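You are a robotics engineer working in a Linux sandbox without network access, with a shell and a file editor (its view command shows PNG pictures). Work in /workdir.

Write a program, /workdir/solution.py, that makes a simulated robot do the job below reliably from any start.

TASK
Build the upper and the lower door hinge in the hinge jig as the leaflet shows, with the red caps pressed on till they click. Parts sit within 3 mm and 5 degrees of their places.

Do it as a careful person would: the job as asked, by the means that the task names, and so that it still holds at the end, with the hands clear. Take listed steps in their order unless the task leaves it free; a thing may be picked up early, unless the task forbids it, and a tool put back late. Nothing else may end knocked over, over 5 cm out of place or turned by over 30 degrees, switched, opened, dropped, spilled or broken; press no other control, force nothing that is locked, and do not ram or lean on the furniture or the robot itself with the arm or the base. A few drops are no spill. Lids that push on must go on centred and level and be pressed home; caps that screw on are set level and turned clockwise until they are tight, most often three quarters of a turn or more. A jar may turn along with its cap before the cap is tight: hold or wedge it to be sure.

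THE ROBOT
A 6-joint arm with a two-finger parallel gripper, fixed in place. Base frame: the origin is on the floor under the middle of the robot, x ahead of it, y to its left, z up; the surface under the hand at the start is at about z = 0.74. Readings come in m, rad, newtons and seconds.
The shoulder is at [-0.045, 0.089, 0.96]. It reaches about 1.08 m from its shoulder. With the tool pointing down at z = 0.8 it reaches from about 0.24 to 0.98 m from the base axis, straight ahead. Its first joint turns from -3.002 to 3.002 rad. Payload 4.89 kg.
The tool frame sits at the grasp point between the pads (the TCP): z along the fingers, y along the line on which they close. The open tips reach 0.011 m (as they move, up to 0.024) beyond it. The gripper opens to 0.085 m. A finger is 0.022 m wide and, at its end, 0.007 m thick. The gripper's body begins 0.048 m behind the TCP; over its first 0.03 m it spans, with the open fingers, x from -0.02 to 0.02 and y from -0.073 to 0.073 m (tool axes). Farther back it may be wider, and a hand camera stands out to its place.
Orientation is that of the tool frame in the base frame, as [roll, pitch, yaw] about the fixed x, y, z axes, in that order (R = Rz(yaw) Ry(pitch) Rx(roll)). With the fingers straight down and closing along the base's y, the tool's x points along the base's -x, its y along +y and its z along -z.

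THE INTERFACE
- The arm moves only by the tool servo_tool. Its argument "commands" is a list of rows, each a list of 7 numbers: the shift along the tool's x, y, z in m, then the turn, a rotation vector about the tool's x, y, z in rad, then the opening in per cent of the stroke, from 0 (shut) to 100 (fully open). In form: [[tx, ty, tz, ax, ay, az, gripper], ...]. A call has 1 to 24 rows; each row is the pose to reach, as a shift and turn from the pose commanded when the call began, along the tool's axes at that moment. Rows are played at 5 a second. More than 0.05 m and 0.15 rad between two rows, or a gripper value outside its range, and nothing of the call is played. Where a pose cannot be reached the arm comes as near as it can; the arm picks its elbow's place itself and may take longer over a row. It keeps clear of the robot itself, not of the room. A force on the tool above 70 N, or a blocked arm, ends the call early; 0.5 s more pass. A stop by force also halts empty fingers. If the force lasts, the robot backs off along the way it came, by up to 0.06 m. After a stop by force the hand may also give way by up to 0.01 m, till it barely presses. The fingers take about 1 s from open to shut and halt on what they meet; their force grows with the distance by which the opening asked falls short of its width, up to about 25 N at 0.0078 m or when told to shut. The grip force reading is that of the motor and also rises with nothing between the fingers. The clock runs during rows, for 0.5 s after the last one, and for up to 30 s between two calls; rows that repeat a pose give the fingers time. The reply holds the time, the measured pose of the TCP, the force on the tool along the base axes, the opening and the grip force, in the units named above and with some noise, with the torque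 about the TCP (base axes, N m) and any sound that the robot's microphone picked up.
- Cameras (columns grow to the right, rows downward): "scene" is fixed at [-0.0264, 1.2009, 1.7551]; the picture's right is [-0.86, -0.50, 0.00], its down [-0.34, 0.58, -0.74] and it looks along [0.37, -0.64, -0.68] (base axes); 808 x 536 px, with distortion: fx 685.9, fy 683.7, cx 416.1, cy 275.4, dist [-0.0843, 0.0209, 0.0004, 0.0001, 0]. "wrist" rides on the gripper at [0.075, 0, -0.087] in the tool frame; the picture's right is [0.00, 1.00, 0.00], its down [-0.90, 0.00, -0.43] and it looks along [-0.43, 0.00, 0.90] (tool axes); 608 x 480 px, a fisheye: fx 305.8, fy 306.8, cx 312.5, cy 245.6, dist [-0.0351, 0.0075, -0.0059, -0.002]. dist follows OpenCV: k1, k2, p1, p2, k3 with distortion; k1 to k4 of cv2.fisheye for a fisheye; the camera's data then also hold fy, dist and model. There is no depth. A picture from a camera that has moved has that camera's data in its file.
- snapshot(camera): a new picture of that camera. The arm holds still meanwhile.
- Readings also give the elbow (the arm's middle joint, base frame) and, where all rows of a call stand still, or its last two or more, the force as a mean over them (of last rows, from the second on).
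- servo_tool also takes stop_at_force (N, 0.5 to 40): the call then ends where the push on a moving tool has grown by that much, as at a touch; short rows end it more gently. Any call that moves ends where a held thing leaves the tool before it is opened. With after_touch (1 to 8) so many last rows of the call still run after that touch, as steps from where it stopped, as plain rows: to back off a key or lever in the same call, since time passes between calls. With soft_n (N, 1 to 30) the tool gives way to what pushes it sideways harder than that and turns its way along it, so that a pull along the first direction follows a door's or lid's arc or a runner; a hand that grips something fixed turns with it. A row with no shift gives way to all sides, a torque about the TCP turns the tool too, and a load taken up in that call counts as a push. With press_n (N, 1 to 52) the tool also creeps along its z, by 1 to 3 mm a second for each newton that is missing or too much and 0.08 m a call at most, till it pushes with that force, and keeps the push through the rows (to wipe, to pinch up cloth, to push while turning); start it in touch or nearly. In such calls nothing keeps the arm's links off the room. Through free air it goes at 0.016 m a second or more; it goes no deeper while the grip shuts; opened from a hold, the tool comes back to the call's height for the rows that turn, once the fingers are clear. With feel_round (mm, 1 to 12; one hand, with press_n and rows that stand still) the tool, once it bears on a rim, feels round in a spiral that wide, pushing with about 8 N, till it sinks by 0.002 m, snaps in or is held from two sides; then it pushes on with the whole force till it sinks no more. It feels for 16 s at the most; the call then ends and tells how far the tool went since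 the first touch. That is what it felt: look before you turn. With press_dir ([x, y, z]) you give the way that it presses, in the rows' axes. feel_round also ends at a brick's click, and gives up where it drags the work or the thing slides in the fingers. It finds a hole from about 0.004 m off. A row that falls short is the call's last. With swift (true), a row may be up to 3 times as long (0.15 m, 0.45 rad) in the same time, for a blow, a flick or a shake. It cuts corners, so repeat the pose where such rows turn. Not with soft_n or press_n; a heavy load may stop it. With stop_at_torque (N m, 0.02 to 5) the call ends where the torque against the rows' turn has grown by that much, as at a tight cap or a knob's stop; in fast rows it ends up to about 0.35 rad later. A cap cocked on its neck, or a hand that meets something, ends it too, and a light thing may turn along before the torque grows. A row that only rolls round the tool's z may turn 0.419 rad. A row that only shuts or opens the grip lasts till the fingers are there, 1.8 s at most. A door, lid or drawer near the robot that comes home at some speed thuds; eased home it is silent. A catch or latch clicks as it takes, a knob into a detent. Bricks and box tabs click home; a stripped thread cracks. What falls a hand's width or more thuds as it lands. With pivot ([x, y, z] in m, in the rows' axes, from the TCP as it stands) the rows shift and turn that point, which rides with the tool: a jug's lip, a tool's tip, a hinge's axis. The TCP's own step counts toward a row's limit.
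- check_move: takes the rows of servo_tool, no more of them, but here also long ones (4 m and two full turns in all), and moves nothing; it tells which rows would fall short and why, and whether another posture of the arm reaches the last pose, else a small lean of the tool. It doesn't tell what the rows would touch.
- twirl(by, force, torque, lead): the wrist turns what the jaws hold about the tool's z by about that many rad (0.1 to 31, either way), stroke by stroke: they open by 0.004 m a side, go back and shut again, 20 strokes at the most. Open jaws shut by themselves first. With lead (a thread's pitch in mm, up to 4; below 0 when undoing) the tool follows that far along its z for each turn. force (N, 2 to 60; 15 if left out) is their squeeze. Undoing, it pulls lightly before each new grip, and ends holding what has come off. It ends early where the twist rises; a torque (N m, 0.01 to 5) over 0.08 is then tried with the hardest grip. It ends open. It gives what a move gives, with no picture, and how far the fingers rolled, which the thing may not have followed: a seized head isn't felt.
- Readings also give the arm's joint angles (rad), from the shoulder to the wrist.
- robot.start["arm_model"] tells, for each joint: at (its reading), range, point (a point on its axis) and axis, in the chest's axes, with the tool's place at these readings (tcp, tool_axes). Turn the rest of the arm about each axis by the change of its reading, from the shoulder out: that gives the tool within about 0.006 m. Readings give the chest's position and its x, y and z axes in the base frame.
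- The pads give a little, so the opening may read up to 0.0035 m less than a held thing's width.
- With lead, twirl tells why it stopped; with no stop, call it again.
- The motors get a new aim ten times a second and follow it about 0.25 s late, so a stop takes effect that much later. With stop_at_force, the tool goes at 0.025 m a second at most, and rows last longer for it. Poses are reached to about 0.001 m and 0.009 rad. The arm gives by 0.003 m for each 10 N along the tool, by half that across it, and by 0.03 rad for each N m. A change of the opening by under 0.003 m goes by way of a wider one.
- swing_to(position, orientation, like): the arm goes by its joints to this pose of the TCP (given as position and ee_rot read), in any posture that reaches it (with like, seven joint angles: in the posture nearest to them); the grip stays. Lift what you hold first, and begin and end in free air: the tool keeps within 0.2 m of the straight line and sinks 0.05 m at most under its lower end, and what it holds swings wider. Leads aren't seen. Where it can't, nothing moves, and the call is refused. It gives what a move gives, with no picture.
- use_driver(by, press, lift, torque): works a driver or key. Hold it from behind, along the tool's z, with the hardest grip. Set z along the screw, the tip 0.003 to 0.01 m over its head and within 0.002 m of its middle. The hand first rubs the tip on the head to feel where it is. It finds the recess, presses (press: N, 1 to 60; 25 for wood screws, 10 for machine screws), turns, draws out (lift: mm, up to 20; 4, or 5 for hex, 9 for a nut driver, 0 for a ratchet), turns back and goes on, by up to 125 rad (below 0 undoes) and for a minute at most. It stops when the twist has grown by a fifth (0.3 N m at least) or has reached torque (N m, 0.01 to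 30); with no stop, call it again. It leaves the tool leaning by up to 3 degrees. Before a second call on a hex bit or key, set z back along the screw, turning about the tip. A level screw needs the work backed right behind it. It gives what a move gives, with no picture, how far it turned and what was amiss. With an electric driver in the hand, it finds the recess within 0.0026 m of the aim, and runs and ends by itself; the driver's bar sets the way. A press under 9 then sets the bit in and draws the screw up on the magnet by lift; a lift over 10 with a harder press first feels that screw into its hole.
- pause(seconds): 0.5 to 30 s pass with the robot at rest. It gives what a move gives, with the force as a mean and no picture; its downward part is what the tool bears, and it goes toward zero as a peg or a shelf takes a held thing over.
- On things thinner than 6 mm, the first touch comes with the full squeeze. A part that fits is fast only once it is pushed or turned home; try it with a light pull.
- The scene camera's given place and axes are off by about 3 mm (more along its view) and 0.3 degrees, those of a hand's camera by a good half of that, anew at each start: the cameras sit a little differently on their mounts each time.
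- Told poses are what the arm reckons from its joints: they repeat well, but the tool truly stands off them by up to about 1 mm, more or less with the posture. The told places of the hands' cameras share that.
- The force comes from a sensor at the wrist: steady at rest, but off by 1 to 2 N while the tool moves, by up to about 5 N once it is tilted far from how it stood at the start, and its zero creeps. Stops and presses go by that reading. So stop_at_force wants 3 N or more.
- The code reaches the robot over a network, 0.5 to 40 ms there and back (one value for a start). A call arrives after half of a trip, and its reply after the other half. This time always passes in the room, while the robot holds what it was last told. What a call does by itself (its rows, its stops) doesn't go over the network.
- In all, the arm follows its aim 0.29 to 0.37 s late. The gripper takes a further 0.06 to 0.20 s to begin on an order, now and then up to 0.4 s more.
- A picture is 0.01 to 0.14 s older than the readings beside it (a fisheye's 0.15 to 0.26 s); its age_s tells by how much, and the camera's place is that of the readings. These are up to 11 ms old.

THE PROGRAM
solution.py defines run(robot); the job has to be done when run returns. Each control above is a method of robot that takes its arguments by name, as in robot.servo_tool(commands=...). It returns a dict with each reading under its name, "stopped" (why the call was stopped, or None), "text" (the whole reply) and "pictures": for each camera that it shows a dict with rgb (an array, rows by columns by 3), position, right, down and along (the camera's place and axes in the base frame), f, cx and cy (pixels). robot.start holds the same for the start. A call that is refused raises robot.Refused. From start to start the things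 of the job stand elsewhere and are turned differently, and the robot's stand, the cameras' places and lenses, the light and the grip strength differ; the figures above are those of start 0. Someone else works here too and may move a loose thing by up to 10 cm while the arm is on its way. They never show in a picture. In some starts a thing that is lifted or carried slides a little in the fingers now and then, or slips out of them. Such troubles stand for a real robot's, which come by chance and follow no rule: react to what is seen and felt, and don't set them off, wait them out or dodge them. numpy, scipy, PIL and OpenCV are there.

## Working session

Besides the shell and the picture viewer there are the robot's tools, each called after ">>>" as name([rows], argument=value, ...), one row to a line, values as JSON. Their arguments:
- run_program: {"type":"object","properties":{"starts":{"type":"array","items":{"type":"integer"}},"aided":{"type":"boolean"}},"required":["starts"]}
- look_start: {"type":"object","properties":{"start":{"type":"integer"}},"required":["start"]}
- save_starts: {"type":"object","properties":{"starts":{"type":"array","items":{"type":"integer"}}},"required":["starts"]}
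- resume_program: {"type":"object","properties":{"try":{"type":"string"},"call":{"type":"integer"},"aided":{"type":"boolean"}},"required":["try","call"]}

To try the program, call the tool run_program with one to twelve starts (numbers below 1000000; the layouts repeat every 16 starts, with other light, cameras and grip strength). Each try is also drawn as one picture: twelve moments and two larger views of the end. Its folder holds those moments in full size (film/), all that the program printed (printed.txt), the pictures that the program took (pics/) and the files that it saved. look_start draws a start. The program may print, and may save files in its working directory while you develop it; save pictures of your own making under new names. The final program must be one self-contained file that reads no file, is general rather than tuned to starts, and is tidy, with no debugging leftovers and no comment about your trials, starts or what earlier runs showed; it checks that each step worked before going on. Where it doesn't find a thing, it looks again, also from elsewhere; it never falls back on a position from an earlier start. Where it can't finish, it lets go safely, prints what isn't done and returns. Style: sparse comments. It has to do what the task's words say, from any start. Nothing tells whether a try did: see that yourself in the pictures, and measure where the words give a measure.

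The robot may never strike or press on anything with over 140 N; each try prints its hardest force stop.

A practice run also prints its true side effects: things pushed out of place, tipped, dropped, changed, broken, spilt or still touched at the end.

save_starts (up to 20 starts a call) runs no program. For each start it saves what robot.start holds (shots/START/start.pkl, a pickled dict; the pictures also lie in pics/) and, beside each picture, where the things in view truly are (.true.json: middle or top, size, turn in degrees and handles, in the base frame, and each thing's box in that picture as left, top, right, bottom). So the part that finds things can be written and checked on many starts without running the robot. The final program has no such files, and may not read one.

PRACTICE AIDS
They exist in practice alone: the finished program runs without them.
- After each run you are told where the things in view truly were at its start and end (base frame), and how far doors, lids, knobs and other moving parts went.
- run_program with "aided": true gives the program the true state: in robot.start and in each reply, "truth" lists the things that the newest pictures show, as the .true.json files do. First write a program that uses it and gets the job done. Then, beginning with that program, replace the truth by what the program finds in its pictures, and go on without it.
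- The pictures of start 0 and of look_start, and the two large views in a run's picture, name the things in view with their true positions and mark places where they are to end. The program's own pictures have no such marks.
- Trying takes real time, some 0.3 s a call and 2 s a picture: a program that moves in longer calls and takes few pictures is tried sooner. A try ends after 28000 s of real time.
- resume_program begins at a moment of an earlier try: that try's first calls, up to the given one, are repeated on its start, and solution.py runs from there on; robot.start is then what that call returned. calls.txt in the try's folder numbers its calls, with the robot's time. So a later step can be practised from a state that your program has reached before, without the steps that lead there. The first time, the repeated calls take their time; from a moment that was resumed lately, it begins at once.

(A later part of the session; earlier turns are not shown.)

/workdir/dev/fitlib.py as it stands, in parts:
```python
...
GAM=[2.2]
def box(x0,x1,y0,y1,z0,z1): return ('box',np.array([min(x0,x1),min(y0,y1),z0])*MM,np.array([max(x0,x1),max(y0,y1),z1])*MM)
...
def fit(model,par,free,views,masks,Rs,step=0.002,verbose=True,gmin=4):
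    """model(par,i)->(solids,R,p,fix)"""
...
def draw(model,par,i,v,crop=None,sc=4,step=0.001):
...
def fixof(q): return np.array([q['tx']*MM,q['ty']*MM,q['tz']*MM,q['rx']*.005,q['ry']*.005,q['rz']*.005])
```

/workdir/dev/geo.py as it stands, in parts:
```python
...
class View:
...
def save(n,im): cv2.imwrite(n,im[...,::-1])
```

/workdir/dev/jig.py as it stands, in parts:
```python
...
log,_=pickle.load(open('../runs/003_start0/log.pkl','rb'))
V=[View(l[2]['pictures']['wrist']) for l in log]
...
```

View /workdir/tmp/a.png

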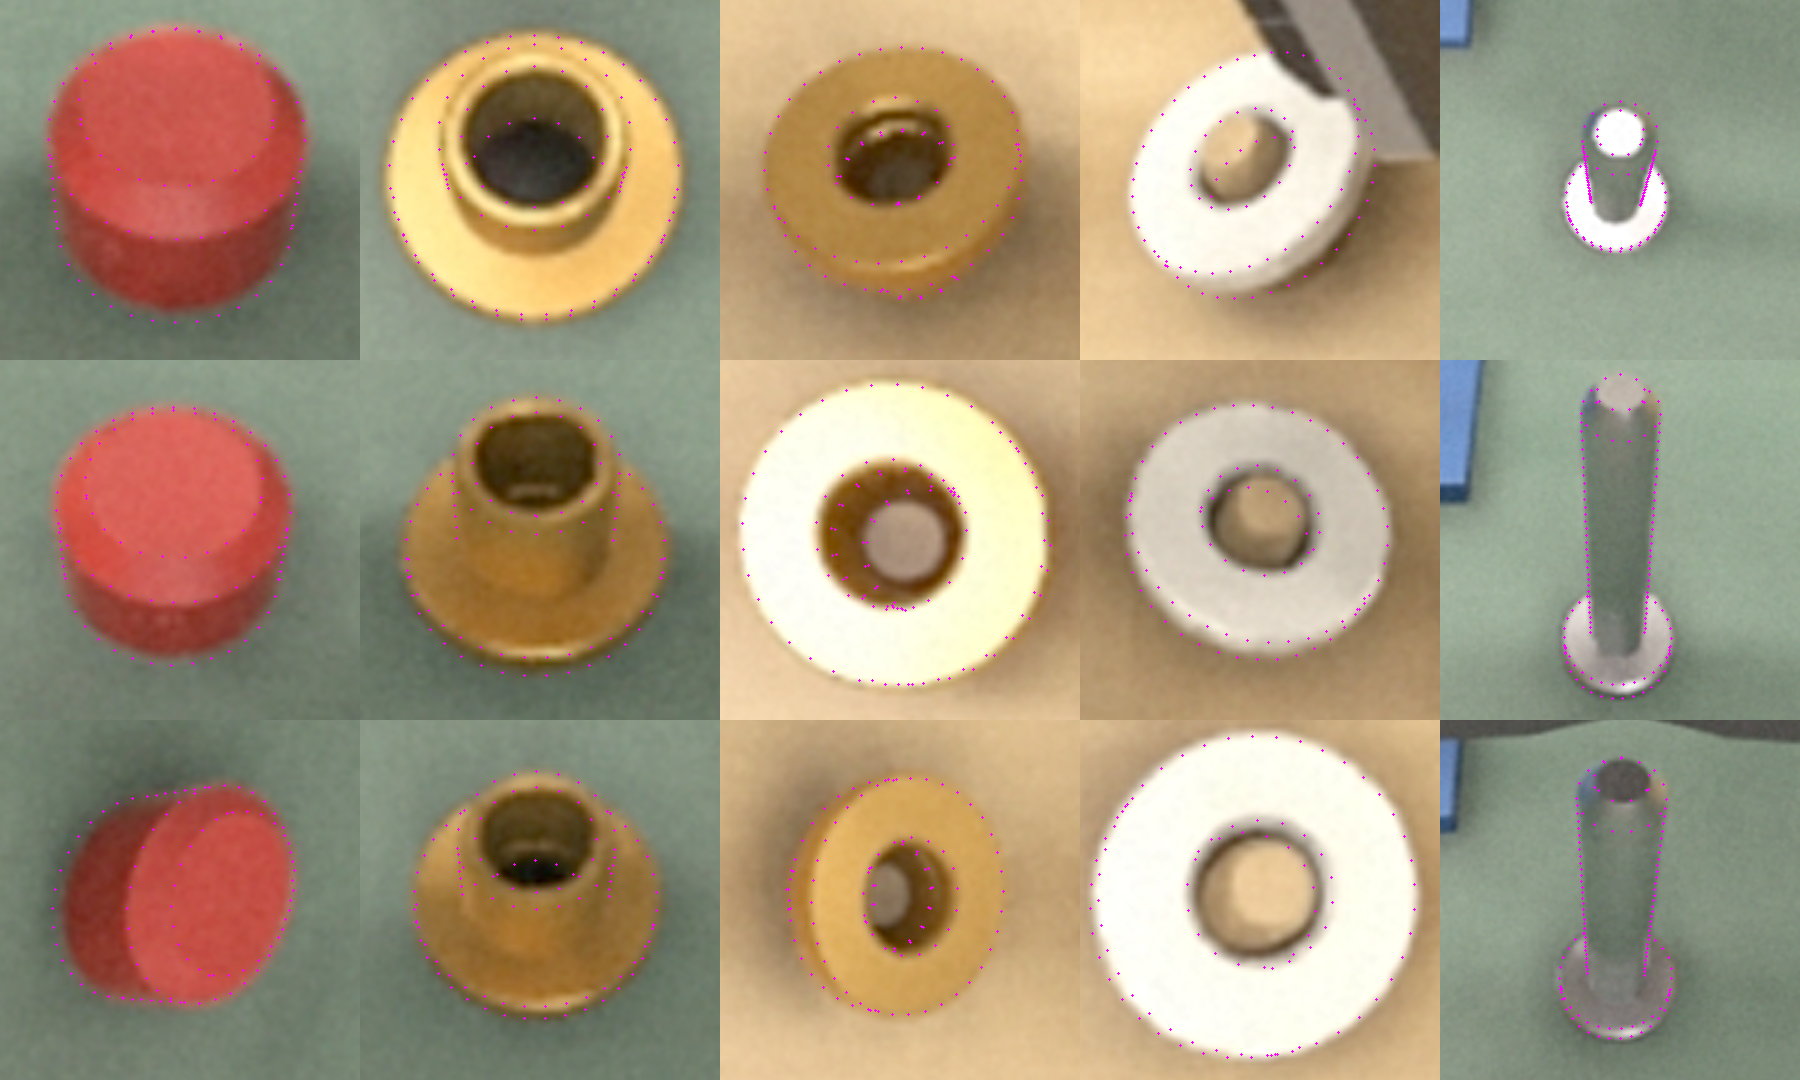

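```bash
cd /workdir/dev; cat > fing.py <<'E'
from jig import *
jp=pickle.load(open('jigpar_2.2.pkl','rb')); FIX=fixof(jp)
idx=list(range(39,46))
def tool(i):
    r=log[i][1]; return Rot.from_euler('xyz',r['ee_rot']).as_matrix(),np.array(r['position']),r['finger_gap']*1000
for i in (3,5,7,39):
    R,p,g=tool(i); print((R.T@(V[i].p0-p)).round(5),(R.T@V[i].R0).round(4).tolist())
def model(q,k):
    R,p,g=tool(idx[k]); tip=q['tip']+np.sqrt(57.5**2-(g/2-5.65)**2)-44
    S=[box(q['x0'],q['x1'],q['y']+s*(g/2+q['in']),q['y']+s*(g/2+q['out']),tip-q['len'],tip) for s in(-1,1)]
    return S,R,p,FIX
q={'x0':-11,'x1':11,'y':0,'in':0,'out':7,'len':37.5,'tip':11}
vs=[V[i] for i in idx]; m=np.ones((480,608),bool)
GAM[0]=1
q=fit(model,q,list(q),vs,[m]*8,[5,4,3,3],0.001,gmin=2)
GAM[0]=2.2
q=fit(model,q,list(q),vs,[m]*8,[2,2,2],0.001,gmin=1)
save('../tmp/a.png',np.vstack([draw(model,q,0,vs[0],(130,250,360,170),4,0.002),draw(model,q,4,vs[4],(130,250,360,170),4,0.002)]))
E
time python3 fing.py
```

```text
[ 0.07508  0.00098 -0.08795] [[0.0011, -0.9022, -0.4313], [1.0, 0.0008, 0.0008], [-0.0004, -0.4313, 0.9022]]
[ 7.402e-02 -5.000e-05 -8.845e-02] [[0.001, -0.9027, -0.4303], [1.0, 0.0009, 0.0004], [0.0001, -0.4303, 0.9027]]
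[ 0.07462  0.00106 -0.08814] [[0.0007, -0.9025, -0.4308], [1.0, 0.0012, -0.0009], [0.0013, -0.4308, 0.9025]]
[ 0.0752   0.00082 -0.0877 ] [[0.0012, -0.9022, -0.4314], [1.0, 0.0007, 0.0012], [-0.0008, -0.4314, 0.9022]]
n 2419 med 0.282 {'x0': -11.18, 'x1': 10.62, 'y': 0.94, 'in': 0.13, 'out': 6.79, 'len': 37.25, 'tip': 10.45}
n 2052 med 0.246 {'x0': -11.3, 'x1': 10.71, 'y': 0.93, 'in': 0.02, 'out': 6.67, 'len': 37.46, 'tip': 10.65}
real	0m2.061s
user	0m1.843s
sys	0m0.384s
```

View /workdir/tmp/a.png

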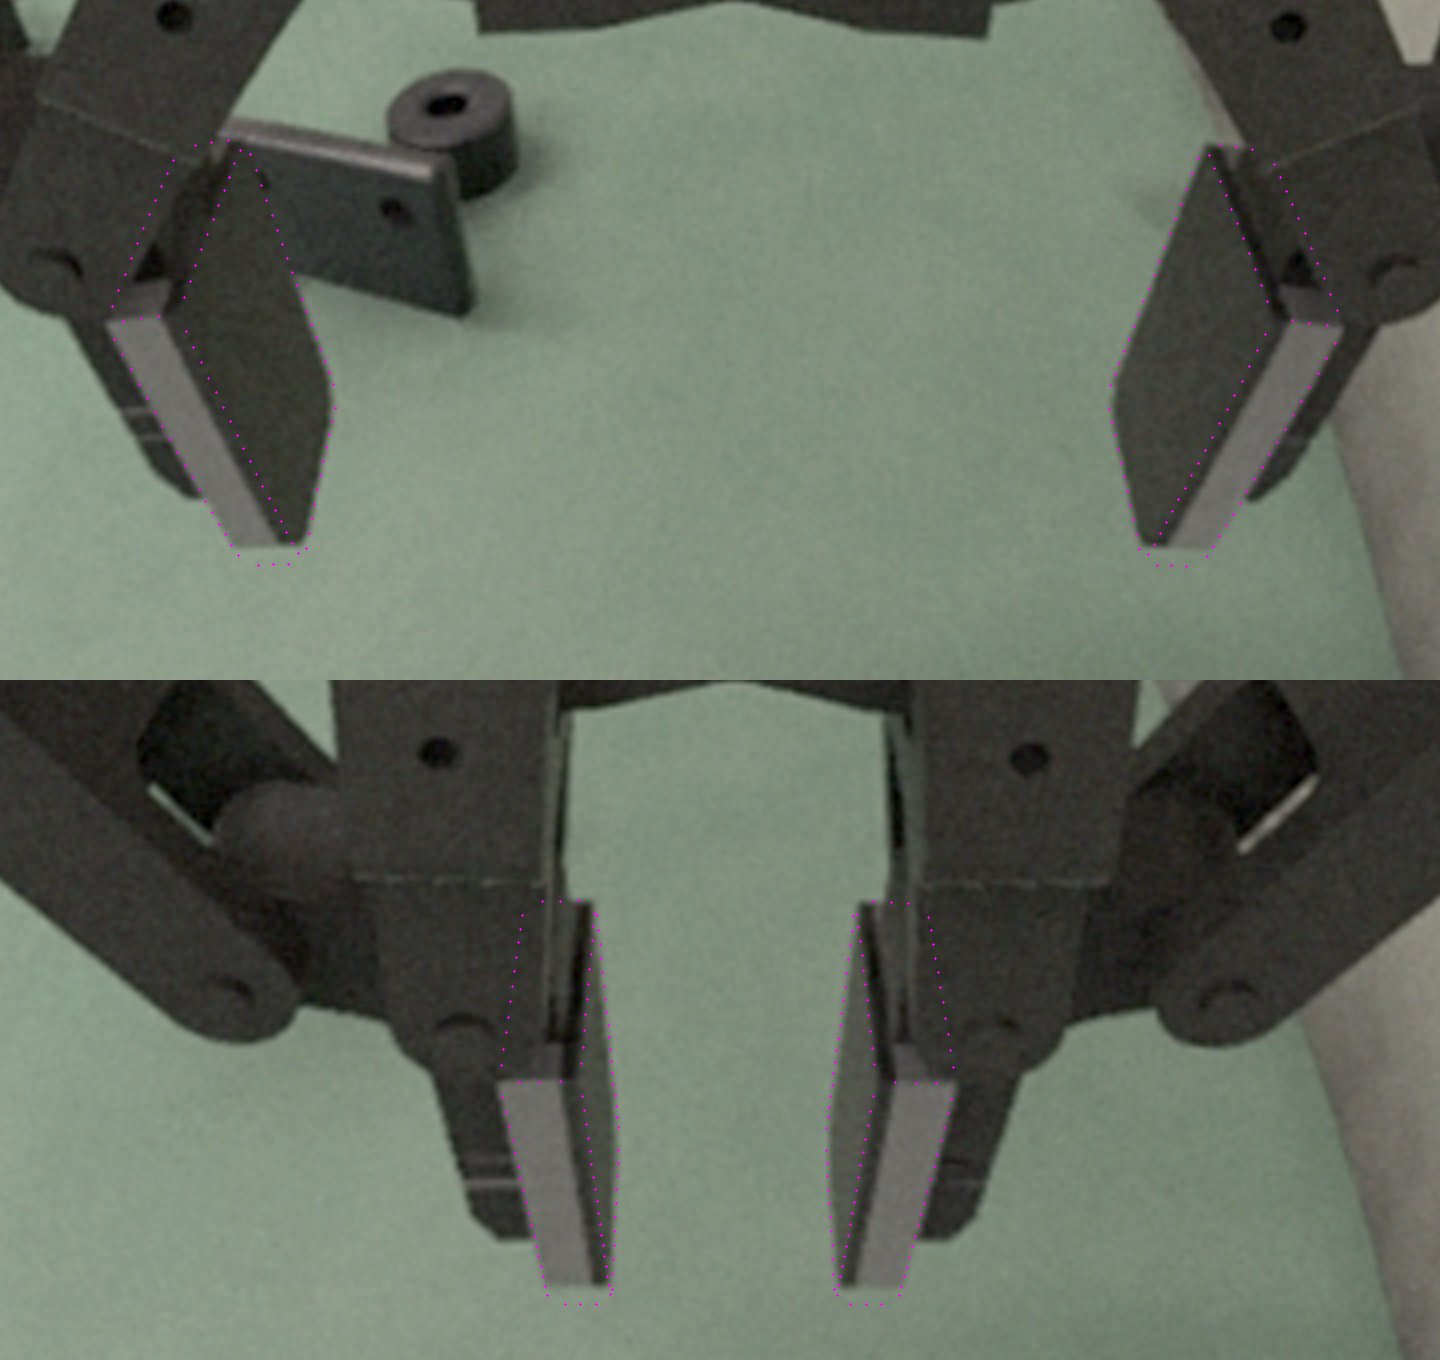

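```bash
cd /workdir/dev; cat > rel.py <<'E'
from jig import *
A=[];b=[]
for i in range(len(log)):
    r=log[i][1]; R=Rot.from_euler('xyz',r['ee_rot']).as_matrix(); p=np.array(r['position'])
    A.append(np.hstack([R,np.eye(3)])); b.append(V[i].p0-p)
x=np.linalg.lstsq(np.vstack(A),np.concatenate(b),rcond=None)[0]; print(x*1000)
R0=None
for i in list(range(0,15))+list(range(15,47,3)):
    r=log[i][1]; R=Rot.from_euler('xyz',r['ee_rot']).as_matrix()
    M=R.T@V[i].R0
    if R0 is None: R0=M
    print(i,np.round(r['position'],2),((b[i]-A[i]@x)*1000).round(2),(Rot.from_matrix(M@R0.T).as_rotvec()*1000).round(1))
for s in range(16):
    d=pickle.load(open(f'../shots/{s}/start.pkl','rb')); w=View(d['pictures']['wrist']); R=Rot.from_euler('xyz',d['ee_rot']).as_matrix()
    print(s,(R.T@(w.p0-d['position'])*1000).round(1),(Rot.from_matrix(R.T@w.R0@R0.T).as_rotvec()*1000).round(1),w.f,w.c,w.k,d['pictures']['wrist']['age_s'],w.rgb.shape,d['pictures']['scene']['rgb'].shape,d['pictures']['scene']['f'])
E
python3 rel.py
```

```text
[ 7.51751824e+01 -3.72028722e-02 -8.72973649e+01  1.50128983e-01
  9.31863304e-01  8.31444656e-01]
0 [0.77 0.14 1.04] [ 0.12 -0.   -0.01] [0. 0. 0.]
1 [0.79 0.14 1.02] [ 0.05 -0.29  0.1 ] [ 1.1  1.3 -0.3]
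2 [0.77 0.24 0.92] [ 0.07 -0.03  0.05] [-1.   1.8 -0.3]
3 [0.63 0.19 0.83] [-0.05  0.08 -0.18] [1.1 0.2 0.2]
4 [0.63 0.31 0.83] [-0.05  0.08 -0.28] [1.2 0.2 0.2]
5 [0.6  0.22 0.83] [-0.14  0.22  0.32] [1.5 1.3 0.3]
6 [0.6  0.34 0.83] [-0.11  0.12  0.12] [2.7 1.3 0.7]
7 [0.63 0.19 0.83] [0.4  0.16 0.02] [2.7 0.8 0.5]
8 [0.63 0.31 0.83] [0.32 0.01 0.07] [2.  0.9 0.1]
9 [0.6  0.16 0.83] [0.19 0.11 0.25] [1.1 1.5 0.8]
10 [0.6  0.28 0.83] [ 0.19 -0.13  0.12] [ 1.3  0.6 -0.8]
11 [0.57 0.17 0.83] [-0.11  0.   -0.03] [1.1 1.8 0.5]
12 [0.57 0.29 0.83] [-0.02 -0.13  0.17] [0.2 2.3 0.2]
13 [0.55 0.19 0.81] [-0.21  0.02 -0.11] [ 3.2 -0.5 -0.4]
14 [0.55 0.31 0.81] [ 0.31 -0.08  0.36] [ 3.6  1.2 -0.2]
15 [0.51 0.09 0.8 ] [-0.25 -0.19 -0.08] [2.2 1.2 0.3]
18 [ 0.41 -0.05  0.8 ] [-0.1  -0.25  0.42] [1.8 1.4 0.1]
21 [ 0.64 -0.18  0.8 ] [ 0.2   0.19 -0.18] [0.6 1.5 0.1]
24 [ 0.7  -0.05  0.8 ] [-0.1   0.13  0.22] [ 2.9  1.1 -0.8]
27 [0.48 0.41 0.77] [ 0.12 -0.41 -0.03] [ 1.3  0.6 -0.7]
30 [0.48 0.61 0.77] [-0.    0.26  0.32] [ 1.4  0.7 -0.2]
33 [0.5  0.73 0.81] [-0.   -0.23 -0.08] [ 0.6  1.8 -0.1]
36 [0.64 0.5  0.79] [ 0.03  0.21 -0.23] [ 1.9  0.5 -1. ]
39 [ 0.45 -0.25  0.83] [-0.18 -0.08 -0.43] [0.7 0.1 0.1]
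42 [ 0.45 -0.25  0.83] [-0.18 -0.08 -0.43] [0.6 0.1 0.1]
45 [ 0.45 -0.25  0.83] [-0.18 -0.08 -0.43] [0.6 0.1 0.1]
0 [ 75.3   1.1 -88. ] [2.3 0.4 0.6] [305.8 306.8] [312.5 245.6] [-0.0351  0.0075 -0.0059 -0.002 ] 0.16 (480, 608, 3) (536, 808, 3) 685.9
1 [ 75.2   0.6 -88.1] [ 0.7 -0.8  2.1] [305.8 306.8] [312.5 245.6] [-0.0351  0.0075 -0.0059 -0.002 ] 0.233 (480, 608, 3) (536, 808, 3) 596.1
2 [ 75.7   0.7 -88.1] [2.5 0.8 1.5] [305.8 306.8] [312.5 245.6] [-0.0351  0.0075 -0.0059 -0.002 ] 0.22 (480, 608, 3) (536, 808, 3) 569.0
3 [ 74.9  -0.8 -88.1] [ 2.3  2.5 -2.1] [305.8 306.8] [312.5 245.6] [-0.0351  0.0075 -0.0059 -0.002 ] 0.216 (480, 608, 3) (536, 808, 3) 685.9
4 [ 74.6  -0.4 -88.1] [0.8 0.5 1.5] [305.8 306.8] [312.5 245.6] [-0.0351  0.0075 -0.0059 -0.002 ] 0.219 (480, 608, 3) (536, 808, 3) 555.9
5 [ 76.6   0.3 -88.6] [2.8 0.8 3.2] [305.8 306.8] [312.5 245.6] [-0.0351  0.0075 -0.0059 -0.002 ] 0.241 (480, 608, 3) (536, 808, 3) 507.9
6 [ 74.2   0.  -88.3] [-0.1  1.5 -0.7] [305.8 306.8] [312.5 245.6] [-0.0351  0.0075 -0.0059 -0.002 ] 0.177 (480, 608, 3) (536, 808, 3) 617.3
7 [ 74.5  -0.4 -88.3] [ 1.6 -0.   3. ] [305.8 306.8] [312.5 245.6] [-0.0351  0.0075 -0.0059 -0.002 ] 0.193 (480, 608, 3) (536, 808, 3) 615.6
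8 [ 74.3   0.6 -88.6] [-0.1  2.   0.5] [305.8 306.8] [312.5 245.6] [-0.0351  0.0075 -0.0059 -0.002 ] 0.211 (480, 608, 3) (536, 808, 3) 685.9
9 [ 75.6  -0.1 -88.1] [2.8 2.9 0.7] [305.8 306.8] [312.5 245.6] [-0.0351  0.0075 -0.0059 -0.002 ] 0.22 (480, 608, 3) (536, 808, 3) 633.2
10 [ 75.7  -1.2 -88.6] [ 3.3  0.8 -0.7] [305.8 306.8] [312.5 245.6] [-0.0351  0.0075 -0.0059 -0.002 ] 0.223 (480, 608, 3) (536, 808, 3) 607.0
11 [ 76.1   0.1 -88.1] [0.6 1.  1.2] [305.8 306.8] [312.5 245.6] [-0.0351  0.0075 -0.0059 -0.002 ] 0.159 (480, 608, 3) (536, 808, 3) 598.6
12 [ 74.1  -0.6 -88. ] [1.4 0.2 1. ] [305.8 306.8] [312.5 245.6] [-0.0351  0.0075 -0.0059 -0.002 ] 0.248 (480, 608, 3) (536, 808, 3) 615.3
13 [ 76.1  -0.4 -88. ] [1.7 0.7 1.5] [305.8 306.8] [312.5 245.6] [-0.0351  0.0075 -0.0059 -0.002 ] 0.195 (480, 608, 3) (536, 808, 3) 661.1
14 [ 76.1  -0.  -88.1] [2.  1.8 1.7] [305.8 306.8] [312.5 245.6] [-0.0351  0.0075 -0.0059 -0.002 ] 0.212 (480, 608, 3) (536, 808, 3) 675.2
15 [ 73.8  -0.5 -88.3] [0.  2.6 2. ] [305.8 306.8] [312.5 245.6] [-0.0351  0.0075 -0.0059 -0.002 ] 0.242 (480, 608, 3) (536, 808, 3) 685.9
```

```bash
cd /workdir/dev; cat > jig4.py <<'E'
from jig import *
par=pickle.load(open('jigpar_2.2.pkl','rb'))
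a=np.array([0.075,0,-0.087]); t=np.arcsin(0.431); M=np.array([[0,1,0],[-np.cos(t),0,-np.sin(t)],[-np.sin(t),0,np.cos(t)]]).T
for mode in ('cam','tool','toolpos'):
    vs=[]
    for i in range(3,15):
        v=View(log[i][2]['pictures']['wrist']); r=log[i][1]; R=Rot.from_euler('xyz',r['ee_rot']).as_matrix()
        if mode=='tool': v.p0=np.array(r['position'])+R@a; v.R0=R@M
        if mode=='toolpos': v.p0=np.array(r['position'])+v.R0@M.T@a
        vs.append(v)
    p=fit(model,par,['x','y','z','yaw','tx','ty','tz','rx','ry','rz'],vs,[mask]*12,[4,3,2,2,2],0.003)
    print('mount in tool',(M@fixof(p)[:3]*1000).round(2))
    Q=[fit(model,p,['x','y','z','yaw'],[v],[mask],[2,2],0.003,verbose=False) for v in vs]
    Q=np.array([[q[k] for k in('x','y','z','yaw')] for q in Q]); print(mode,Q.std(0).round(3)); print((Q-Q.mean(0)).round(2).T)
E
python3 jig4.py
```

```text
n 10389 med 0.286 {'x': 580.71, 'y': 273.4, 'z': 755.58, 'yaw': -90.05, 'tx': 1.68, 'ty': 2.62, 'tz': -1.85, 'rx': 0.25, 'ry': -0.11, 'rz': 0.12}
mount in tool [-1.56  1.68 -2.8 ]
cam [0.116 0.112 0.144 0.043]
[[-0.15  0.04  0.1  -0.26 -0.04  0.11 -0.02  0.19 -0.   -0.    0.08 -0.05]
 [-0.07  0.06  0.05  0.08 -0.01  0.02  0.1  -0.05  0.17  0.04 -0.27 -0.12]
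 [ 0.06 -0.21  0.15  0.12 -0.07  0.16  0.18  0.07 -0.16 -0.07 -0.25  0.01]
 [ 0.04 -0.   -0.08 -0.06  0.04  0.02 -0.    0.    0.05  0.05  0.01 -0.06]]
n 10382 med 0.333 {'x': 580.42, 'y': 272.5, 'z': 754.42, 'yaw': -90.04, 'tx': 1.72, 'ty': 2.39, 'tz': -1.9, 'rx': 0.17, 'ry': -0.03, 'rz': -0.1}
mount in tool [-1.34  1.72 -2.75]
tool [0.189 0.119 0.143 0.067]
[[ 0.01  0.2   0.31 -0.25 -0.25  0.01 -0.09  0.12  0.07 -0.15  0.26 -0.24]
 [-0.19 -0.04 -0.07  0.06  0.08  0.12 -0.21  0.06  0.    0.09 -0.1   0.19]
 [ 0.21  0.12 -0.01  0.08  0.04  0.11  0.01 -0.01 -0.05 -0.12  0.   -0.38]
 [ 0.06  0.01 -0.06 -0.02  0.06  0.02  0.06 -0.04  0.08  0.07 -0.08 -0.15]]
n 10388 med 0.32 {'x': 580.47, 'y': 272.47, 'z': 754.47, 'yaw': -90.04, 'tx': 1.75, 'ty': 2.38, 'tz': -1.94, 'rx': 0.08, 'ry': -0.06, 'rz': 0.09}
mount in tool [-1.31  1.75 -2.78]
toolpos [0.174 0.097 0.117 0.043]
[[ 0.01  0.23  0.25 -0.24 -0.26 -0.01 -0.04  0.08  0.08 -0.08  0.21 -0.24]
 [-0.14 -0.   -0.05  0.09  0.01  0.09 -0.15  0.01  0.02  0.08 -0.13  0.17]
 [ 0.25  0.05 -0.03  0.07 -0.04  0.12  0.02 -0.01 -0.05 -0.06 -0.07 -0.26]
 [ 0.04 -0.   -0.07 -0.05  0.04  0.02  0.    0.    0.05  0.05  0.   -0.07]]
```

```bash
cd /workdir
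cat > solution.py <<'E'
import numpy as np, pickle
from scipy.spatial.transform import Rotation as Rot

def down(yaw, tilt=0.0):
    R = Rot.from_euler('z', yaw).as_matrix() @ np.diag([-1.0, 1, -1])
    return R @ Rot.from_euler('y', tilt).as_matrix()
def tip(g): return (10.9+np.sqrt(57.5**2-(g/2-5.65)**2)-44)/1000
def run(robot):
    s = robot.start
    st = {'r': s, 'p': np.array(s['position']), 'R': Rot.from_euler('xyz', s['ee_rot']).as_matrix(),'g':100}
    log = []
    def go(p, R=None, g=None, hold=1, v=0.04, **kw):
        p = np.array(p, float); R = st['R'] if R is None else R
        g = st['g'] = st['g'] if g is None else g
        while True:
            p0, R0 = st['p'], st['R']
            d = R0.T @ (p - p0); w = Rot.from_matrix(R0.T @ R).as_rotvec()
            n = int(max(np.linalg.norm(d) / v, np.linalg.norm(w) / 0.14)) + 1
            k = min(n, 24-hold)
            rows = [[*(d * i / n), *(w * i / n), g] for i in range(1, k + 1)]
            rows += [rows[-1]] * hold
            st['r'] = r = robot.servo_tool(commands=rows, **kw)
            st['p'] = p0 + R0 @ d * k / n; st['R'] = R0 @ Rot.from_rotvec(w * k / n).as_matrix()
            if r['stopped']:
                print('   STOP', r['stopped'][:70], r['position'], r['force'])
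                u = R0 @ d / (np.linalg.norm(d)+1e-9); st['p'] = p0 + u * (u @ (np.array(r['position']) - p0)); return r
            if k == n: return r
    def exact(p, R):
        go(p, R); out=[]
        for i in range(5):
            e = np.array(st['r']['position']) - p; out.append((e*1000).round(1)[:2].tolist())
            if np.hypot(*e[:2]) < 0.0003: break
            go(st['p'] - e*[1,1,0]*0.7)
        print('   exact', out)
    def snap(tag):
        log.append((tag, st['r'], robot.snapshot(camera='wrist')))
    def show(tag):
        r = st['r']; print(tag, r['position'], r['ee_rot'], r.get('mean force', r['force']), r['torque'], r['finger_gap'], r['grip_force'], [l for l in r['text'].split('\n') if 'sound' in l or 'click' in l or 'hear' in l])
    H = 0.91
    J = np.array([0.58042, 0.2725, 0.7544]); ring = [J + [0, 0.0675, 0], J - [0, 0.0675, 0]]
    def job(tag, src, yaw, off, w, tz, dst, yaw2, press=False):
        print('==', tag)
        src = np.array(src) / 1000; o = (w + 16) / 0.85
        R = down(yaw); g = src + R @ off + [0, 0, tz / 1000 + tip(w)]
        go([*g[:2], H], R, o); exact(g + [0, 0, 0.02], R); go(g)
        go(g, g=0, hold=5); show('grip')
        go([*g[:2], H], hold=3); show('lift')
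        R2 = down(yaw2); d = dst + R2 @ off + [0, 0, tz / 1000 + tip(w)]
        top = 0.7544 + (0.078 if 'pin' not in tag else 0.007) + tz / 1000 + tip(w)
        go([*d[:2], H], R2); exact(np.array([*d[:2], top]), R2); snap(tag); show('hover')
        go([*st['p'][:2], d[2] - 0.004], stop_at_force=4); go(st['p'], hold=2); show('down')
        print('   short by', round((st['r']['position'][2] - d[2]) * 1000, 1), np.round((np.array(st['r']['position']) - d) * 1000, 1))
        if press:
            for k in range(12):
                go(st['p'] - [0, 0, 0.0015], hold=2); show('press')
                if st['r']['force'][2] > 35: break
            go(st['p'] + [0, 0, 0.009])
        snap(tag + ' down')
        go(st['p'], g=(w + 10) / 0.85, hold=3); go([*st['p'][:2], H]); show('left')
    Z = np.zeros(3); d2r = np.pi / 180
    job('pin', (355, 508, 740), 0, Z, 10, 48, ring[0], 0)
    job('pin', (499.5, 727.8, 740), 0, Z, 10, 48, ring[1], 0)
    job('sbr', (596.0, -190.4, 740), (66.27 + 90) * d2r, np.array([-0.04, 0, 0]), 56, 16, ring[0] + [0, 0, 0.005], 0)
    job('lbr', (632.5, -69.5, 740), (-31.49 + 90) * d2r, np.array([-0.06, 0, 0]), 56, 16, ring[1] + [0, 0, 0.005], 0)
    job('bush', (400, 445, 740), 0, Z, 14, 6, ring[0] + [0, 0, 0.025], 0)
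    job('bush', (483, 608.6, 740), 0, Z, 14, 6, ring[1] + [0, 0, 0.025], 0)
    job('sleaf', (438.7, 103.5, 740), (-147.4 + 90) * d2r, np.array([-0.04, 0, 0]), 48, 16, ring[0] + [0, 0, 0.029], -np.pi / 2)
    job('lleaf', (359.9, -76.6, 740), (29.94 + 90) * d2r, np.array([-0.06, 0, 0]), 48, 16, ring[1] + [0, 0, 0.029], -np.pi / 2)
    job('top', (573, 471, 750), 0, Z, 24, 12.5, ring[0] + [0, 0, 0.043], 0)
    job('top', (574.9, 523, 750), 0, Z, 24, 12.5, ring[1] + [0, 0, 0.043], 0)
    job('washer', (641.2, 572.9, 759), np.pi / 2, Z, 26, -1, ring[0] + [0, 0, 0.059], np.pi / 2)
    job('washer', (643, 625, 759), np.pi / 2, Z, 26, -1, ring[1] + [0, 0, 0.059], np.pi / 2)
    job('cap', (370, 357, 740), 0, Z, 22, 3, ring[0] + [0, 0, 0.063], 0, True)
    job('cap', (483.4, 405.8, 740), 0, Z, 22, 3, ring[1] + [0, 0, 0.063], 0, True)
    go([0.55, 0.27, 0.88], down(0), 100); snap('end')
    pickle.dump(log, open('log.pkl', 'wb'))
    print('\n' * 3 + ' ' * 3000)
E
```

```text
(no output)
```

>>> run_program(starts=[0])

```text
start 0: the program ran to its end; ended at 518 s after 346 calls; force stops 12, the hardest at 102 N; side effects: none; picture: runs/004_start0/film.png
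truly, at the start (base frame, m): hinge pin middle [0.499, 0.728, 0.777], turned -43.0 degrees; short hinge bracket middle [0.581, -0.184, 0.76], turned 66.0 degrees; short hinge leaf middle [0.447, 0.091, 0.758], turned -147.0 degrees; flanged bush middle [0.4, 0.445, 0.748], turned 130.0 degrees; flanged bush middle [0.575, 0.523, 0.758], turned -92.0 degrees; nylon washer middle [0.643, 0.625, 0.761], turned -92.0 degrees; hinge pin middle [0.355, 0.508, 0.777], turned -76.0 degrees; long hinge bracket middle [0.645, -0.048, 0.76], turned -31.0 degrees; long hinge leaf middle [0.347, -0.055, 0.758], turned 30.0 degrees; flanged bush middle [0.482, 0.608, 0.748], turned 30.0 degrees; flanged bush middle [0.573, 0.471, 0.758], turned -92.0 degrees; nylon washer middle [0.641, 0.573, 0.761], turned -92.0 degrees; red locking cap middle [0.37, 0.357, 0.748], turned -172.0 degrees; red locking cap middle [0.483, 0.406, 0.748], turned -97.0 degrees
truly, at the end (base frame, m): hinge pin middle [0.58, 0.205, 0.791], turned -42.0 degrees; short hinge bracket middle [0.599, -0.153, 0.76], turned 59.0 degrees; short hinge leaf middle [0.446, 0.089, 0.758], turned -150.0 degrees; flanged bush middle [0.375, 0.415, 0.748], turned 122.0 degrees; flanged bush middle [0.634, 0.598, 0.758], turned -99.0 degrees; nylon washer middle [0.717, 0.686, 0.761], turned -100.0 degrees; hinge pin middle [0.58, 0.34, 0.791], turned -76.0 degrees; long hinge bracket middle [0.645, -0.048, 0.76], turned -31.0 degrees; long hinge leaf middle [0.347, -0.055, 0.758], turned 30.0 degrees; flanged bush middle [0.482, 0.608, 0.748], turned 30.0 degrees; flanged bush middle [0.623, 0.547, 0.758], turned -98.0 degrees; nylon washer middle [0.707, 0.635, 0.761], turned -100.0 degrees; red locking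 cap middle [0.369, 0.357, 0.748], turned -172.0 degrees; red locking cap middle [0.483, 0.406, 0.748], turned -97.0 degrees
```

```bash
cd /workdir; cut -c1-170 runs/004_start0/printed.txt | head -64
```

```text
== pin
   exact [[0.0, -0.2]]
grip [0.3551, 0.5078, 0.8125] [-3.14, -0.002, 3.141] [0.16, 0.02, 0.39] [0.06, 0.01, 0.0] 0.0096 24.5 []
lift [0.355, 0.5078, 0.9093] [-3.14, -0.002, 3.141] [-0.07, -0.28, -0.57] [0.02, 0.02, -0.01] 0.0096 24.9 []
   exact [[0.1, -0.6], [-0.3, 0.3], [0.1, -0.7], [-0.3, 0.4], [-0.3, 0.3]]
hover [0.5804, 0.3397, 0.8337] [-3.14, -0.002, 3.141] [0.0, 0.0, -0.7] [-0.01, -0.01, 0.0] 0.0096 25.1 []
   STOP stopped in row 2: the force on the tool changed by as much as was aske [0.5805, 0.3399, 0.8295] [0.8, 0.1, -0.8]
down [0.5805, 0.3399, 0.8296] [-3.14, -0.002, 3.141] [0.34, 0.16, -0.63] [-0.05, 0.07, 0.01] 0.0096 24.9 []
   short by 2.8 [ 0.1 -0.1  2.8]
left [0.5803, 0.34, 0.9098] [-3.14, -0.002, 3.141] [0.0, 0.1, -0.3] [-0.03, -0.01, 0.0] 0.02 0.0 []
== pin
   exact [[-0.6, -0.4], [0.4, 0.2], [-0.6, -0.3], [0.5, 0.2], [-0.2, -0.5]]
grip [0.4989, 0.7274, 0.812] [-3.14, -0.002, 3.141] [0.04, 0.3, 0.45] [0.01, -0.01, 0.0] 0.0099 25.4 []
lift [0.4989, 0.7277, 0.9093] [-3.14, -0.002, 3.141] [0.03, 0.08, -0.35] [0.0, 0.0, 0.0] 0.0099 24.7 []
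   exact [[-0.5, -0.4], [-0.5, -0.4], [0.4, 0.1], [0.4, -0.0], [-0.3, -0.3]]
hover [0.5801, 0.2048, 0.8342] [-3.14, -0.002, 3.141] [0.0, 0.1, -0.5] [-0.01, -0.02, 0.01] 0.0099 25.5 []
   STOP stopped in row 2: the force on the tool changed by as much as was aske [0.5798, 0.2054, 0.8256] [-0.1, -0.2, 0.6]
down [0.5798, 0.2054, 0.8256] [-3.14, -0.002, 3.141] [-0.02, 0.01, 0.27] [0.0, -0.04, 0.0] 0.0099 25.0 []
   short by -1.2 [-0.6  0.4 -1.2]
left [0.5794, 0.2054, 0.9103] [-3.14, 0.0, 3.141] [0.3, 0.3, -0.4] [-0.04, 0.02, -0.01] 0.0195 0.1 []
== sbr
   exact [[0.8, 28.5], [-0.5, 20.5], [-1.2, 15.2], [-1.8, 6.5], [-1.8, 6.5]]
grip [0.5672, -0.1198, 0.7763] [3.121, -0.001, -0.653] [-0.08, 0.06, 0.15] [0.0, -0.01, 0.0] 0.0 20.6 []
lift [0.5688, -0.1175, 0.9106] [3.121, -0.001, -0.653] [-0.29, 0.49, 0.49] [-0.01, -0.05, -0.02] 0.0 19.9 []
   exact [[130.1, 26.4], [37.3, 29.7], [7.1, 16.8], [-0.9, 6.2], [-0.8, 1.6]]
hover [0.62, 0.3405, 0.8604] [-3.119, -0.007, 2.901] [0.0, 0.0, 0.1] [0.01, -0.01, -0.01] 0.0 20.3 []
   STOP stopped in row 3: the force on the tool changed by as much as was aske [0.6185, 0.3391, 0.7846] [0.3, 0.0, 0.7]
down [0.6185, 0.3391, 0.7846] [-3.119, -0.007, 2.901] [0.46, 0.1, 0.36] [0.06, 0.06, 0.01] 0.0 20.0 []
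   short by -10.7 [ -1.9  -0.9 -10.7]
left [0.6205, 0.3418, 0.9097] [-3.121, -0.005, 2.905] [0.5, 0.1, -0.2] [-0.02, 0.06, -0.01] 0.0663 0.0 []
== lbr
   exact [[42.5, 25.0], [8.8, 15.9], [1.0, 6.5], [-1.1, 2.1], [-1.0, -0.3]]
grip [0.7056, 0.0064, 0.7815] [-3.138, -0.021, -2.365] [-0.09, -0.41, 0.52] [0.0, 0.05, 0.01] 0.0 14.9 []
lift [0.7076, 0.0094, 0.915] [-3.138, -0.021, -2.365] [-0.26, 0.29, 0.09] [-0.05, 0.0, -0.02] 0.0 20.0 []
   exact [[97.2, 26.2], [26.3, 24.4], [4.8, 11.9], [-0.5, 5.3], [-0.7, 1.4]]
hover [0.6397, 0.2052, 0.8705] [-3.115, -0.009, 2.899] [0.0, 0.4, -0.3] [-0.05, 0.01, 0.0] 0.0 19.5 []
down [0.6382, 0.2036, 0.7938] [-3.115, -0.009, 2.899] [0.17, 0.02, 0.17] [0.01, 0.0, -0.01] 0.0 19.4 []
   short by -1.5 [-2.2 -1.4 -1.5]
left [0.6401, 0.2057, 0.9118] [-3.115, -0.007, 2.899] [0.1, 0.2, -0.4] [-0.02, 0.01, -0.01] 0.0663 0.0 []
== bush
   exact [[160.4, 76.3], [39.2, 49.6], [4.2, 22.5], [-2.6, 7.7], [-1.9, 2.0]]
grip [0.56, 0.519, 0.7677] [-3.119, -0.004, 2.904] [-1.63, 0.86, 1.74] [-0.02, -0.03, 0.01] 0.0 20.5 []
lift [0.5621, 0.5224, 0.9069] [-3.119, -0.004, 2.904] [-0.34, -0.22, 0.07] [0.01, 0.01, -0.01] 0.0 19.9 []
   exact [[131.4, 36.0], [35.3, 33.7], [6.3, 16.7], [-1.2, 6.5], [-0.6, 1.9]]
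hover [0.5792, 0.3406, 0.8627] [-3.121, -0.007, 2.903] [0.4, 0.3, -0.2] [-0.05, 0.06, 0.0] 0.0 20.1 []
   STOP stopped in row 1: the force on the tool changed by as much as was aske [0.5795, 0.3408, 0.8517] [-0.2, 0.4, 1.3]
down [0.5794, 0.3407, 0.8517] [-3.121, -0.007, 2.903] [-0.16, 0.3, 0.33] [-0.01, 0.0, -0.01] 0.0 19.9 []
   short by 41.9 [-1.   0.7 41.9]
left [0.5799, 0.341, 0.9096] [-3.121, -0.007, 2.903] [0.1, 0.1, 0.2] [-0.01, 0.01, -0.02] 0.0239 0.0 []
== bush
   exact [[194.5, 44.1], [55.2, 46.3], [10.0, 23.7], [-1.0, 9.7], [-2.0, 2.4]]
   STOP stopped in row 1: the held thing left the tool; the commanded pose is  [0.679, 0.6551, 0.7743] [-1.3, 0.2, 1.4]
grip [0.679, 0.6551, 0.7743] [-3.136, -0.002, 2.904] [-10.94, -1.19, 20.46] [-0.05, -0.06, 0.01] 0.0 18.6 []
lift [0.679, 0.6556, 0.9142] [-3.136, 0.0, 2.904] [-0.81, -0.2, 0.54] [-0.04, -0.09, -0.01] 0.0 19.2 []
   exact [[97.9, 35.7], [25.7, 27.1], [4.1, 12.9], [-1.3, 5.2], [-1.4, 1.7]]
hover [0.5801, 0.2049, 0.8696] [-3.135, 0.0, 2.904] [-0.6, 0.0, -0.5] [-0.02, -0.09, -0.01] 0.0 19.0 []
   STOP stopped in row 1: the force on the tool changed by as much as was aske [0.5798, 0.2048, 0.8517] [-0.4, 0.3, 1.1]
down [0.5798, 0.2047, 0.8517] [-3.135, 0.0, 2.904] [0.02, 0.36, 0.55] [-0.06, -0.03, 0.02] 0.0 18.7 []
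   short by 41.9 [-0.6 -0.3 41.9]
left [0.5799, 0.2048, 0.9101] [-3.135, 0.0, 2.904] [-0.2, 0.4, -0.2] [-0.07, -0.03, 0.0] 0.0239 0.0 []
== sleaf
   STOP stopped in row 4: the force on the tool passed its limit at 70 N (the  [0.53, 0.1369, 0.8136] [0.0, 0.1, 2.3]
   exact [[69.7, 67.1], [10.8, 32.1], [-1.7, 12.8], [-3.0, 3.2], [-1.6, 0.7]]
   STOP stopped in row 4: the force on the tool passed its limit at 74 N (the  [0.5179, 0.1229, 0.7852] [-4.4, -0.3, 10.8]
```

View /workdir/runs/004_start0/film.png

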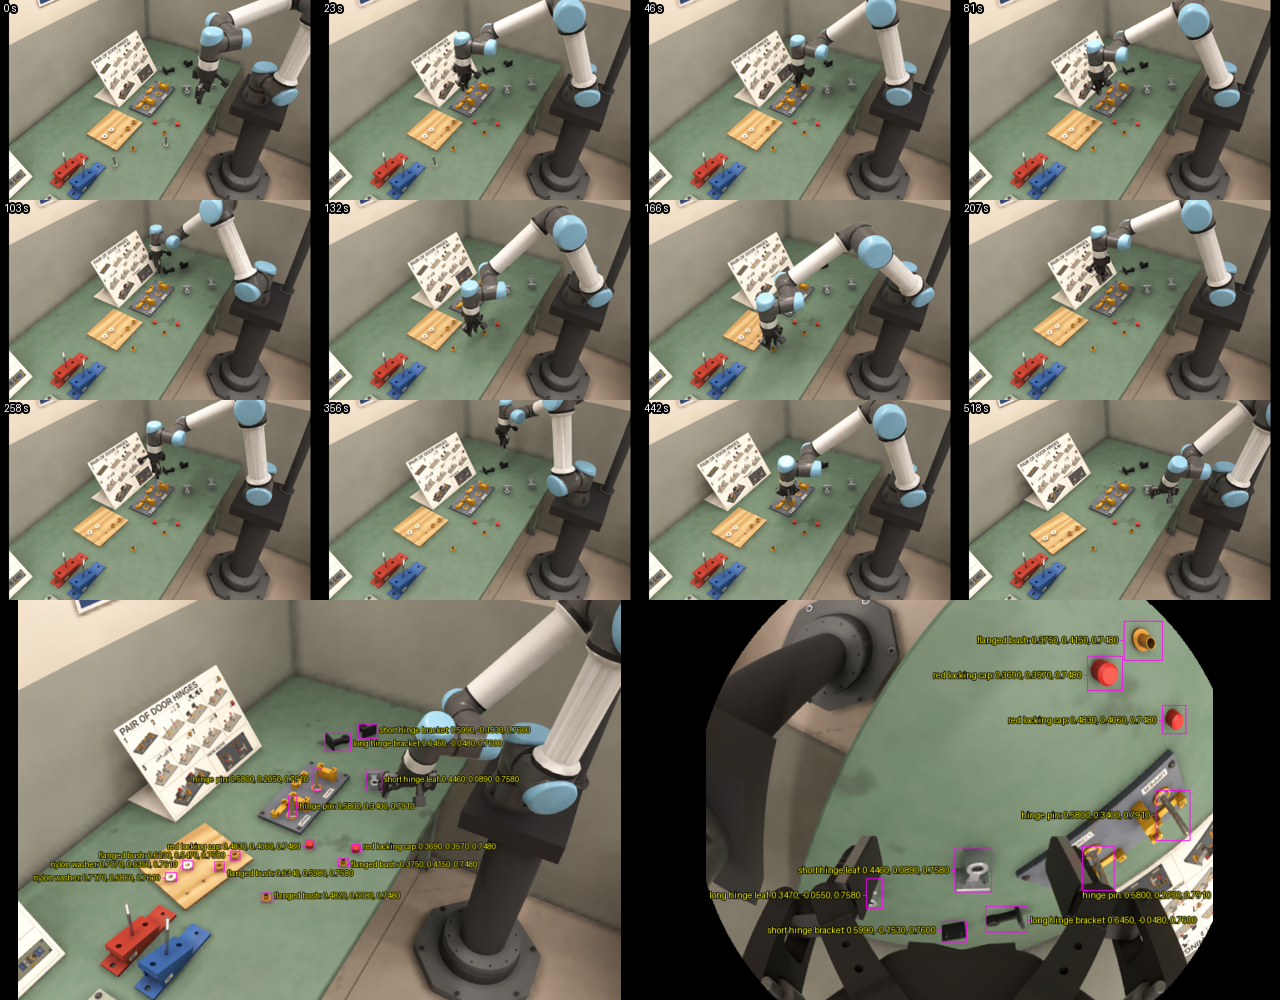

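```bash
cd /workdir
cd dev; python3 - <<'E'
import pickle,numpy as np,cv2
from geo import *
def ref(rgb):
    l=np.log(cv2.blur(rgb,(5,5)).astype(np.float32)+4); u=l[...,0]-l[...,1]; v=l[...,2]-l[...,1]
    m=(u<-0.04)&(v<-0.04)&(l[...,1]>3.8)
    H,a,b=np.histogram2d(u[m],v[m],50,[[-.7,0],[-.7,0]]); i,j=np.unravel_index(cv2.GaussianBlur(H,(0,0),1.5).argmax(),H.shape)
    k=m&(abs(u-a[i])<.06)&(abs(v-b[j])<.06)
    w=(l[...,1]>np.log(170))&(abs(u)<.3)&(abs(v)<.3)&(rgb.max(2)<250)
    return np.round([np.median(u[k]),np.median(v[k]),np.exp(np.median(l[...,1][k])),k.mean(),np.std(u[k])],2).tolist()
log,_=pickle.load(open('../runs/003_start0/log.pkl','rb'))
for i in range(0,47,3): print(i,log[i][0],ref(log[i][2]['pictures']['wrist']['rgb']))
for s in range(16):
    d=pickle.load(open(f'../shots/{s}/start.pkl','rb'))['pictures']
    print(s,ref(d['scene']['rgb']),ref(d['wrist']['rgb']))
im=np.vstack([np.hstack([cv2.resize(pickle.load(open(f'../shots/{r*4+c}/start.pkl','rb'))['pictures']['wrist']['rgb'],None,fx=.7,fy=.7,interpolation=cv2.INTER_AREA)[::-1,::-1] for c in range(4)]) for r in range(4)])
save('../tmp/a.png',im)
E
```

```text
0 leaflet [-0.16, -0.2, 106.0, 0.06, 0.01]
3 jig [-0.16, -0.19, 127.0, 0.32, 0.02]
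6 jig [-0.14, -0.17, 151.0, 0.29, 0.01]
9 jig [-0.16, -0.18, 132.0, 0.32, 0.02]
12 jig [-0.14, -0.17, 158.0, 0.33, 0.02]
15 sleaf [-0.16, -0.18, 127.0, 0.61, 0.01]
18 lleaf [-0.16, -0.18, 119.0, 0.68, 0.01]
21 sbr [-0.15, -0.19, 102.0, 0.62, 0.02]
24 lbr [-0.15, -0.19, 104.0, 0.57, 0.02]
27 cap [-0.15, -0.18, 141.0, 0.65, 0.02]
30 bush [-0.15, -0.18, 133.0, 0.67, 0.01]
33 pin [-0.15, -0.18, 146.0, 0.64, 0.01]
36 board [-0.15, -0.18, 141.0, 0.26, 0.02]
39 grip [-0.15, -0.18, 117.0, 0.58, 0.01]
42 grip [-0.15, -0.18, 111.0, 0.56, 0.02]
45 grip [-0.15, -0.18, 115.0, 0.55, 0.02]
0 [-0.1, -0.22, 148.0, 0.26, 0.02] [-0.15, -0.17, 146.0, 0.31, 0.02]
1 [-0.07, -0.2, 120.0, 0.32, 0.01] [-0.09, -0.19, 122.0, 0.41, 0.02]
2 [-0.18, -0.13, 125.0, 0.33, 0.02] [-0.22, -0.11, 127.0, 0.22, 0.01]
3 [-0.13, -0.15, 148.0, 0.36, 0.02] [-0.16, -0.15, 162.0, 0.32, 0.02]
4 [-0.15, -0.16, 112.0, 0.34, 0.02] [-0.09, -0.22, 124.0, 0.51, 0.01]
5 [-0.18, -0.17, 131.0, 0.32, 0.01] [-0.14, -0.17, 129.0, 0.43, 0.01]
6 [-0.07, -0.23, 116.0, 0.33, 0.01] [-0.19, -0.13, 143.0, 0.33, 0.01]
7 [-0.11, -0.16, 133.0, 0.31, 0.01] [-0.15, -0.13, 145.0, 0.25, 0.02]
8 [-0.15, -0.17, 145.0, 0.27, 0.02] [-0.09, -0.21, 110.0, 0.42, 0.02]
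9 [-0.15, -0.14, 127.0, 0.33, 0.01] [-0.18, -0.14, 110.0, 0.5, 0.02]
10 [-0.14, -0.16, 115.0, 0.41, 0.01] [-0.11, -0.14, 107.0, 0.26, 0.01]
11 [-0.18, -0.16, 143.0, 0.34, 0.02] [-0.16, -0.16, 125.0, 0.49, 0.02]
12 [-0.25, -0.05, 134.0, 0.13, 0.01] [-0.19, -0.06, 185.0, 0.39, 0.02]
13 [-0.17, -0.17, 115.0, 0.36, 0.01] [-0.11, -0.2, 119.0, 0.45, 0.01]
14 [-0.14, -0.16, 147.0, 0.29, 0.02] [-0.15, -0.13, 165.0, 0.46, 0.02]
15 [-0.14, -0.17, 156.0, 0.38, 0.01] [-0.18, -0.14, 124.0, 0.51, 0.02]
```

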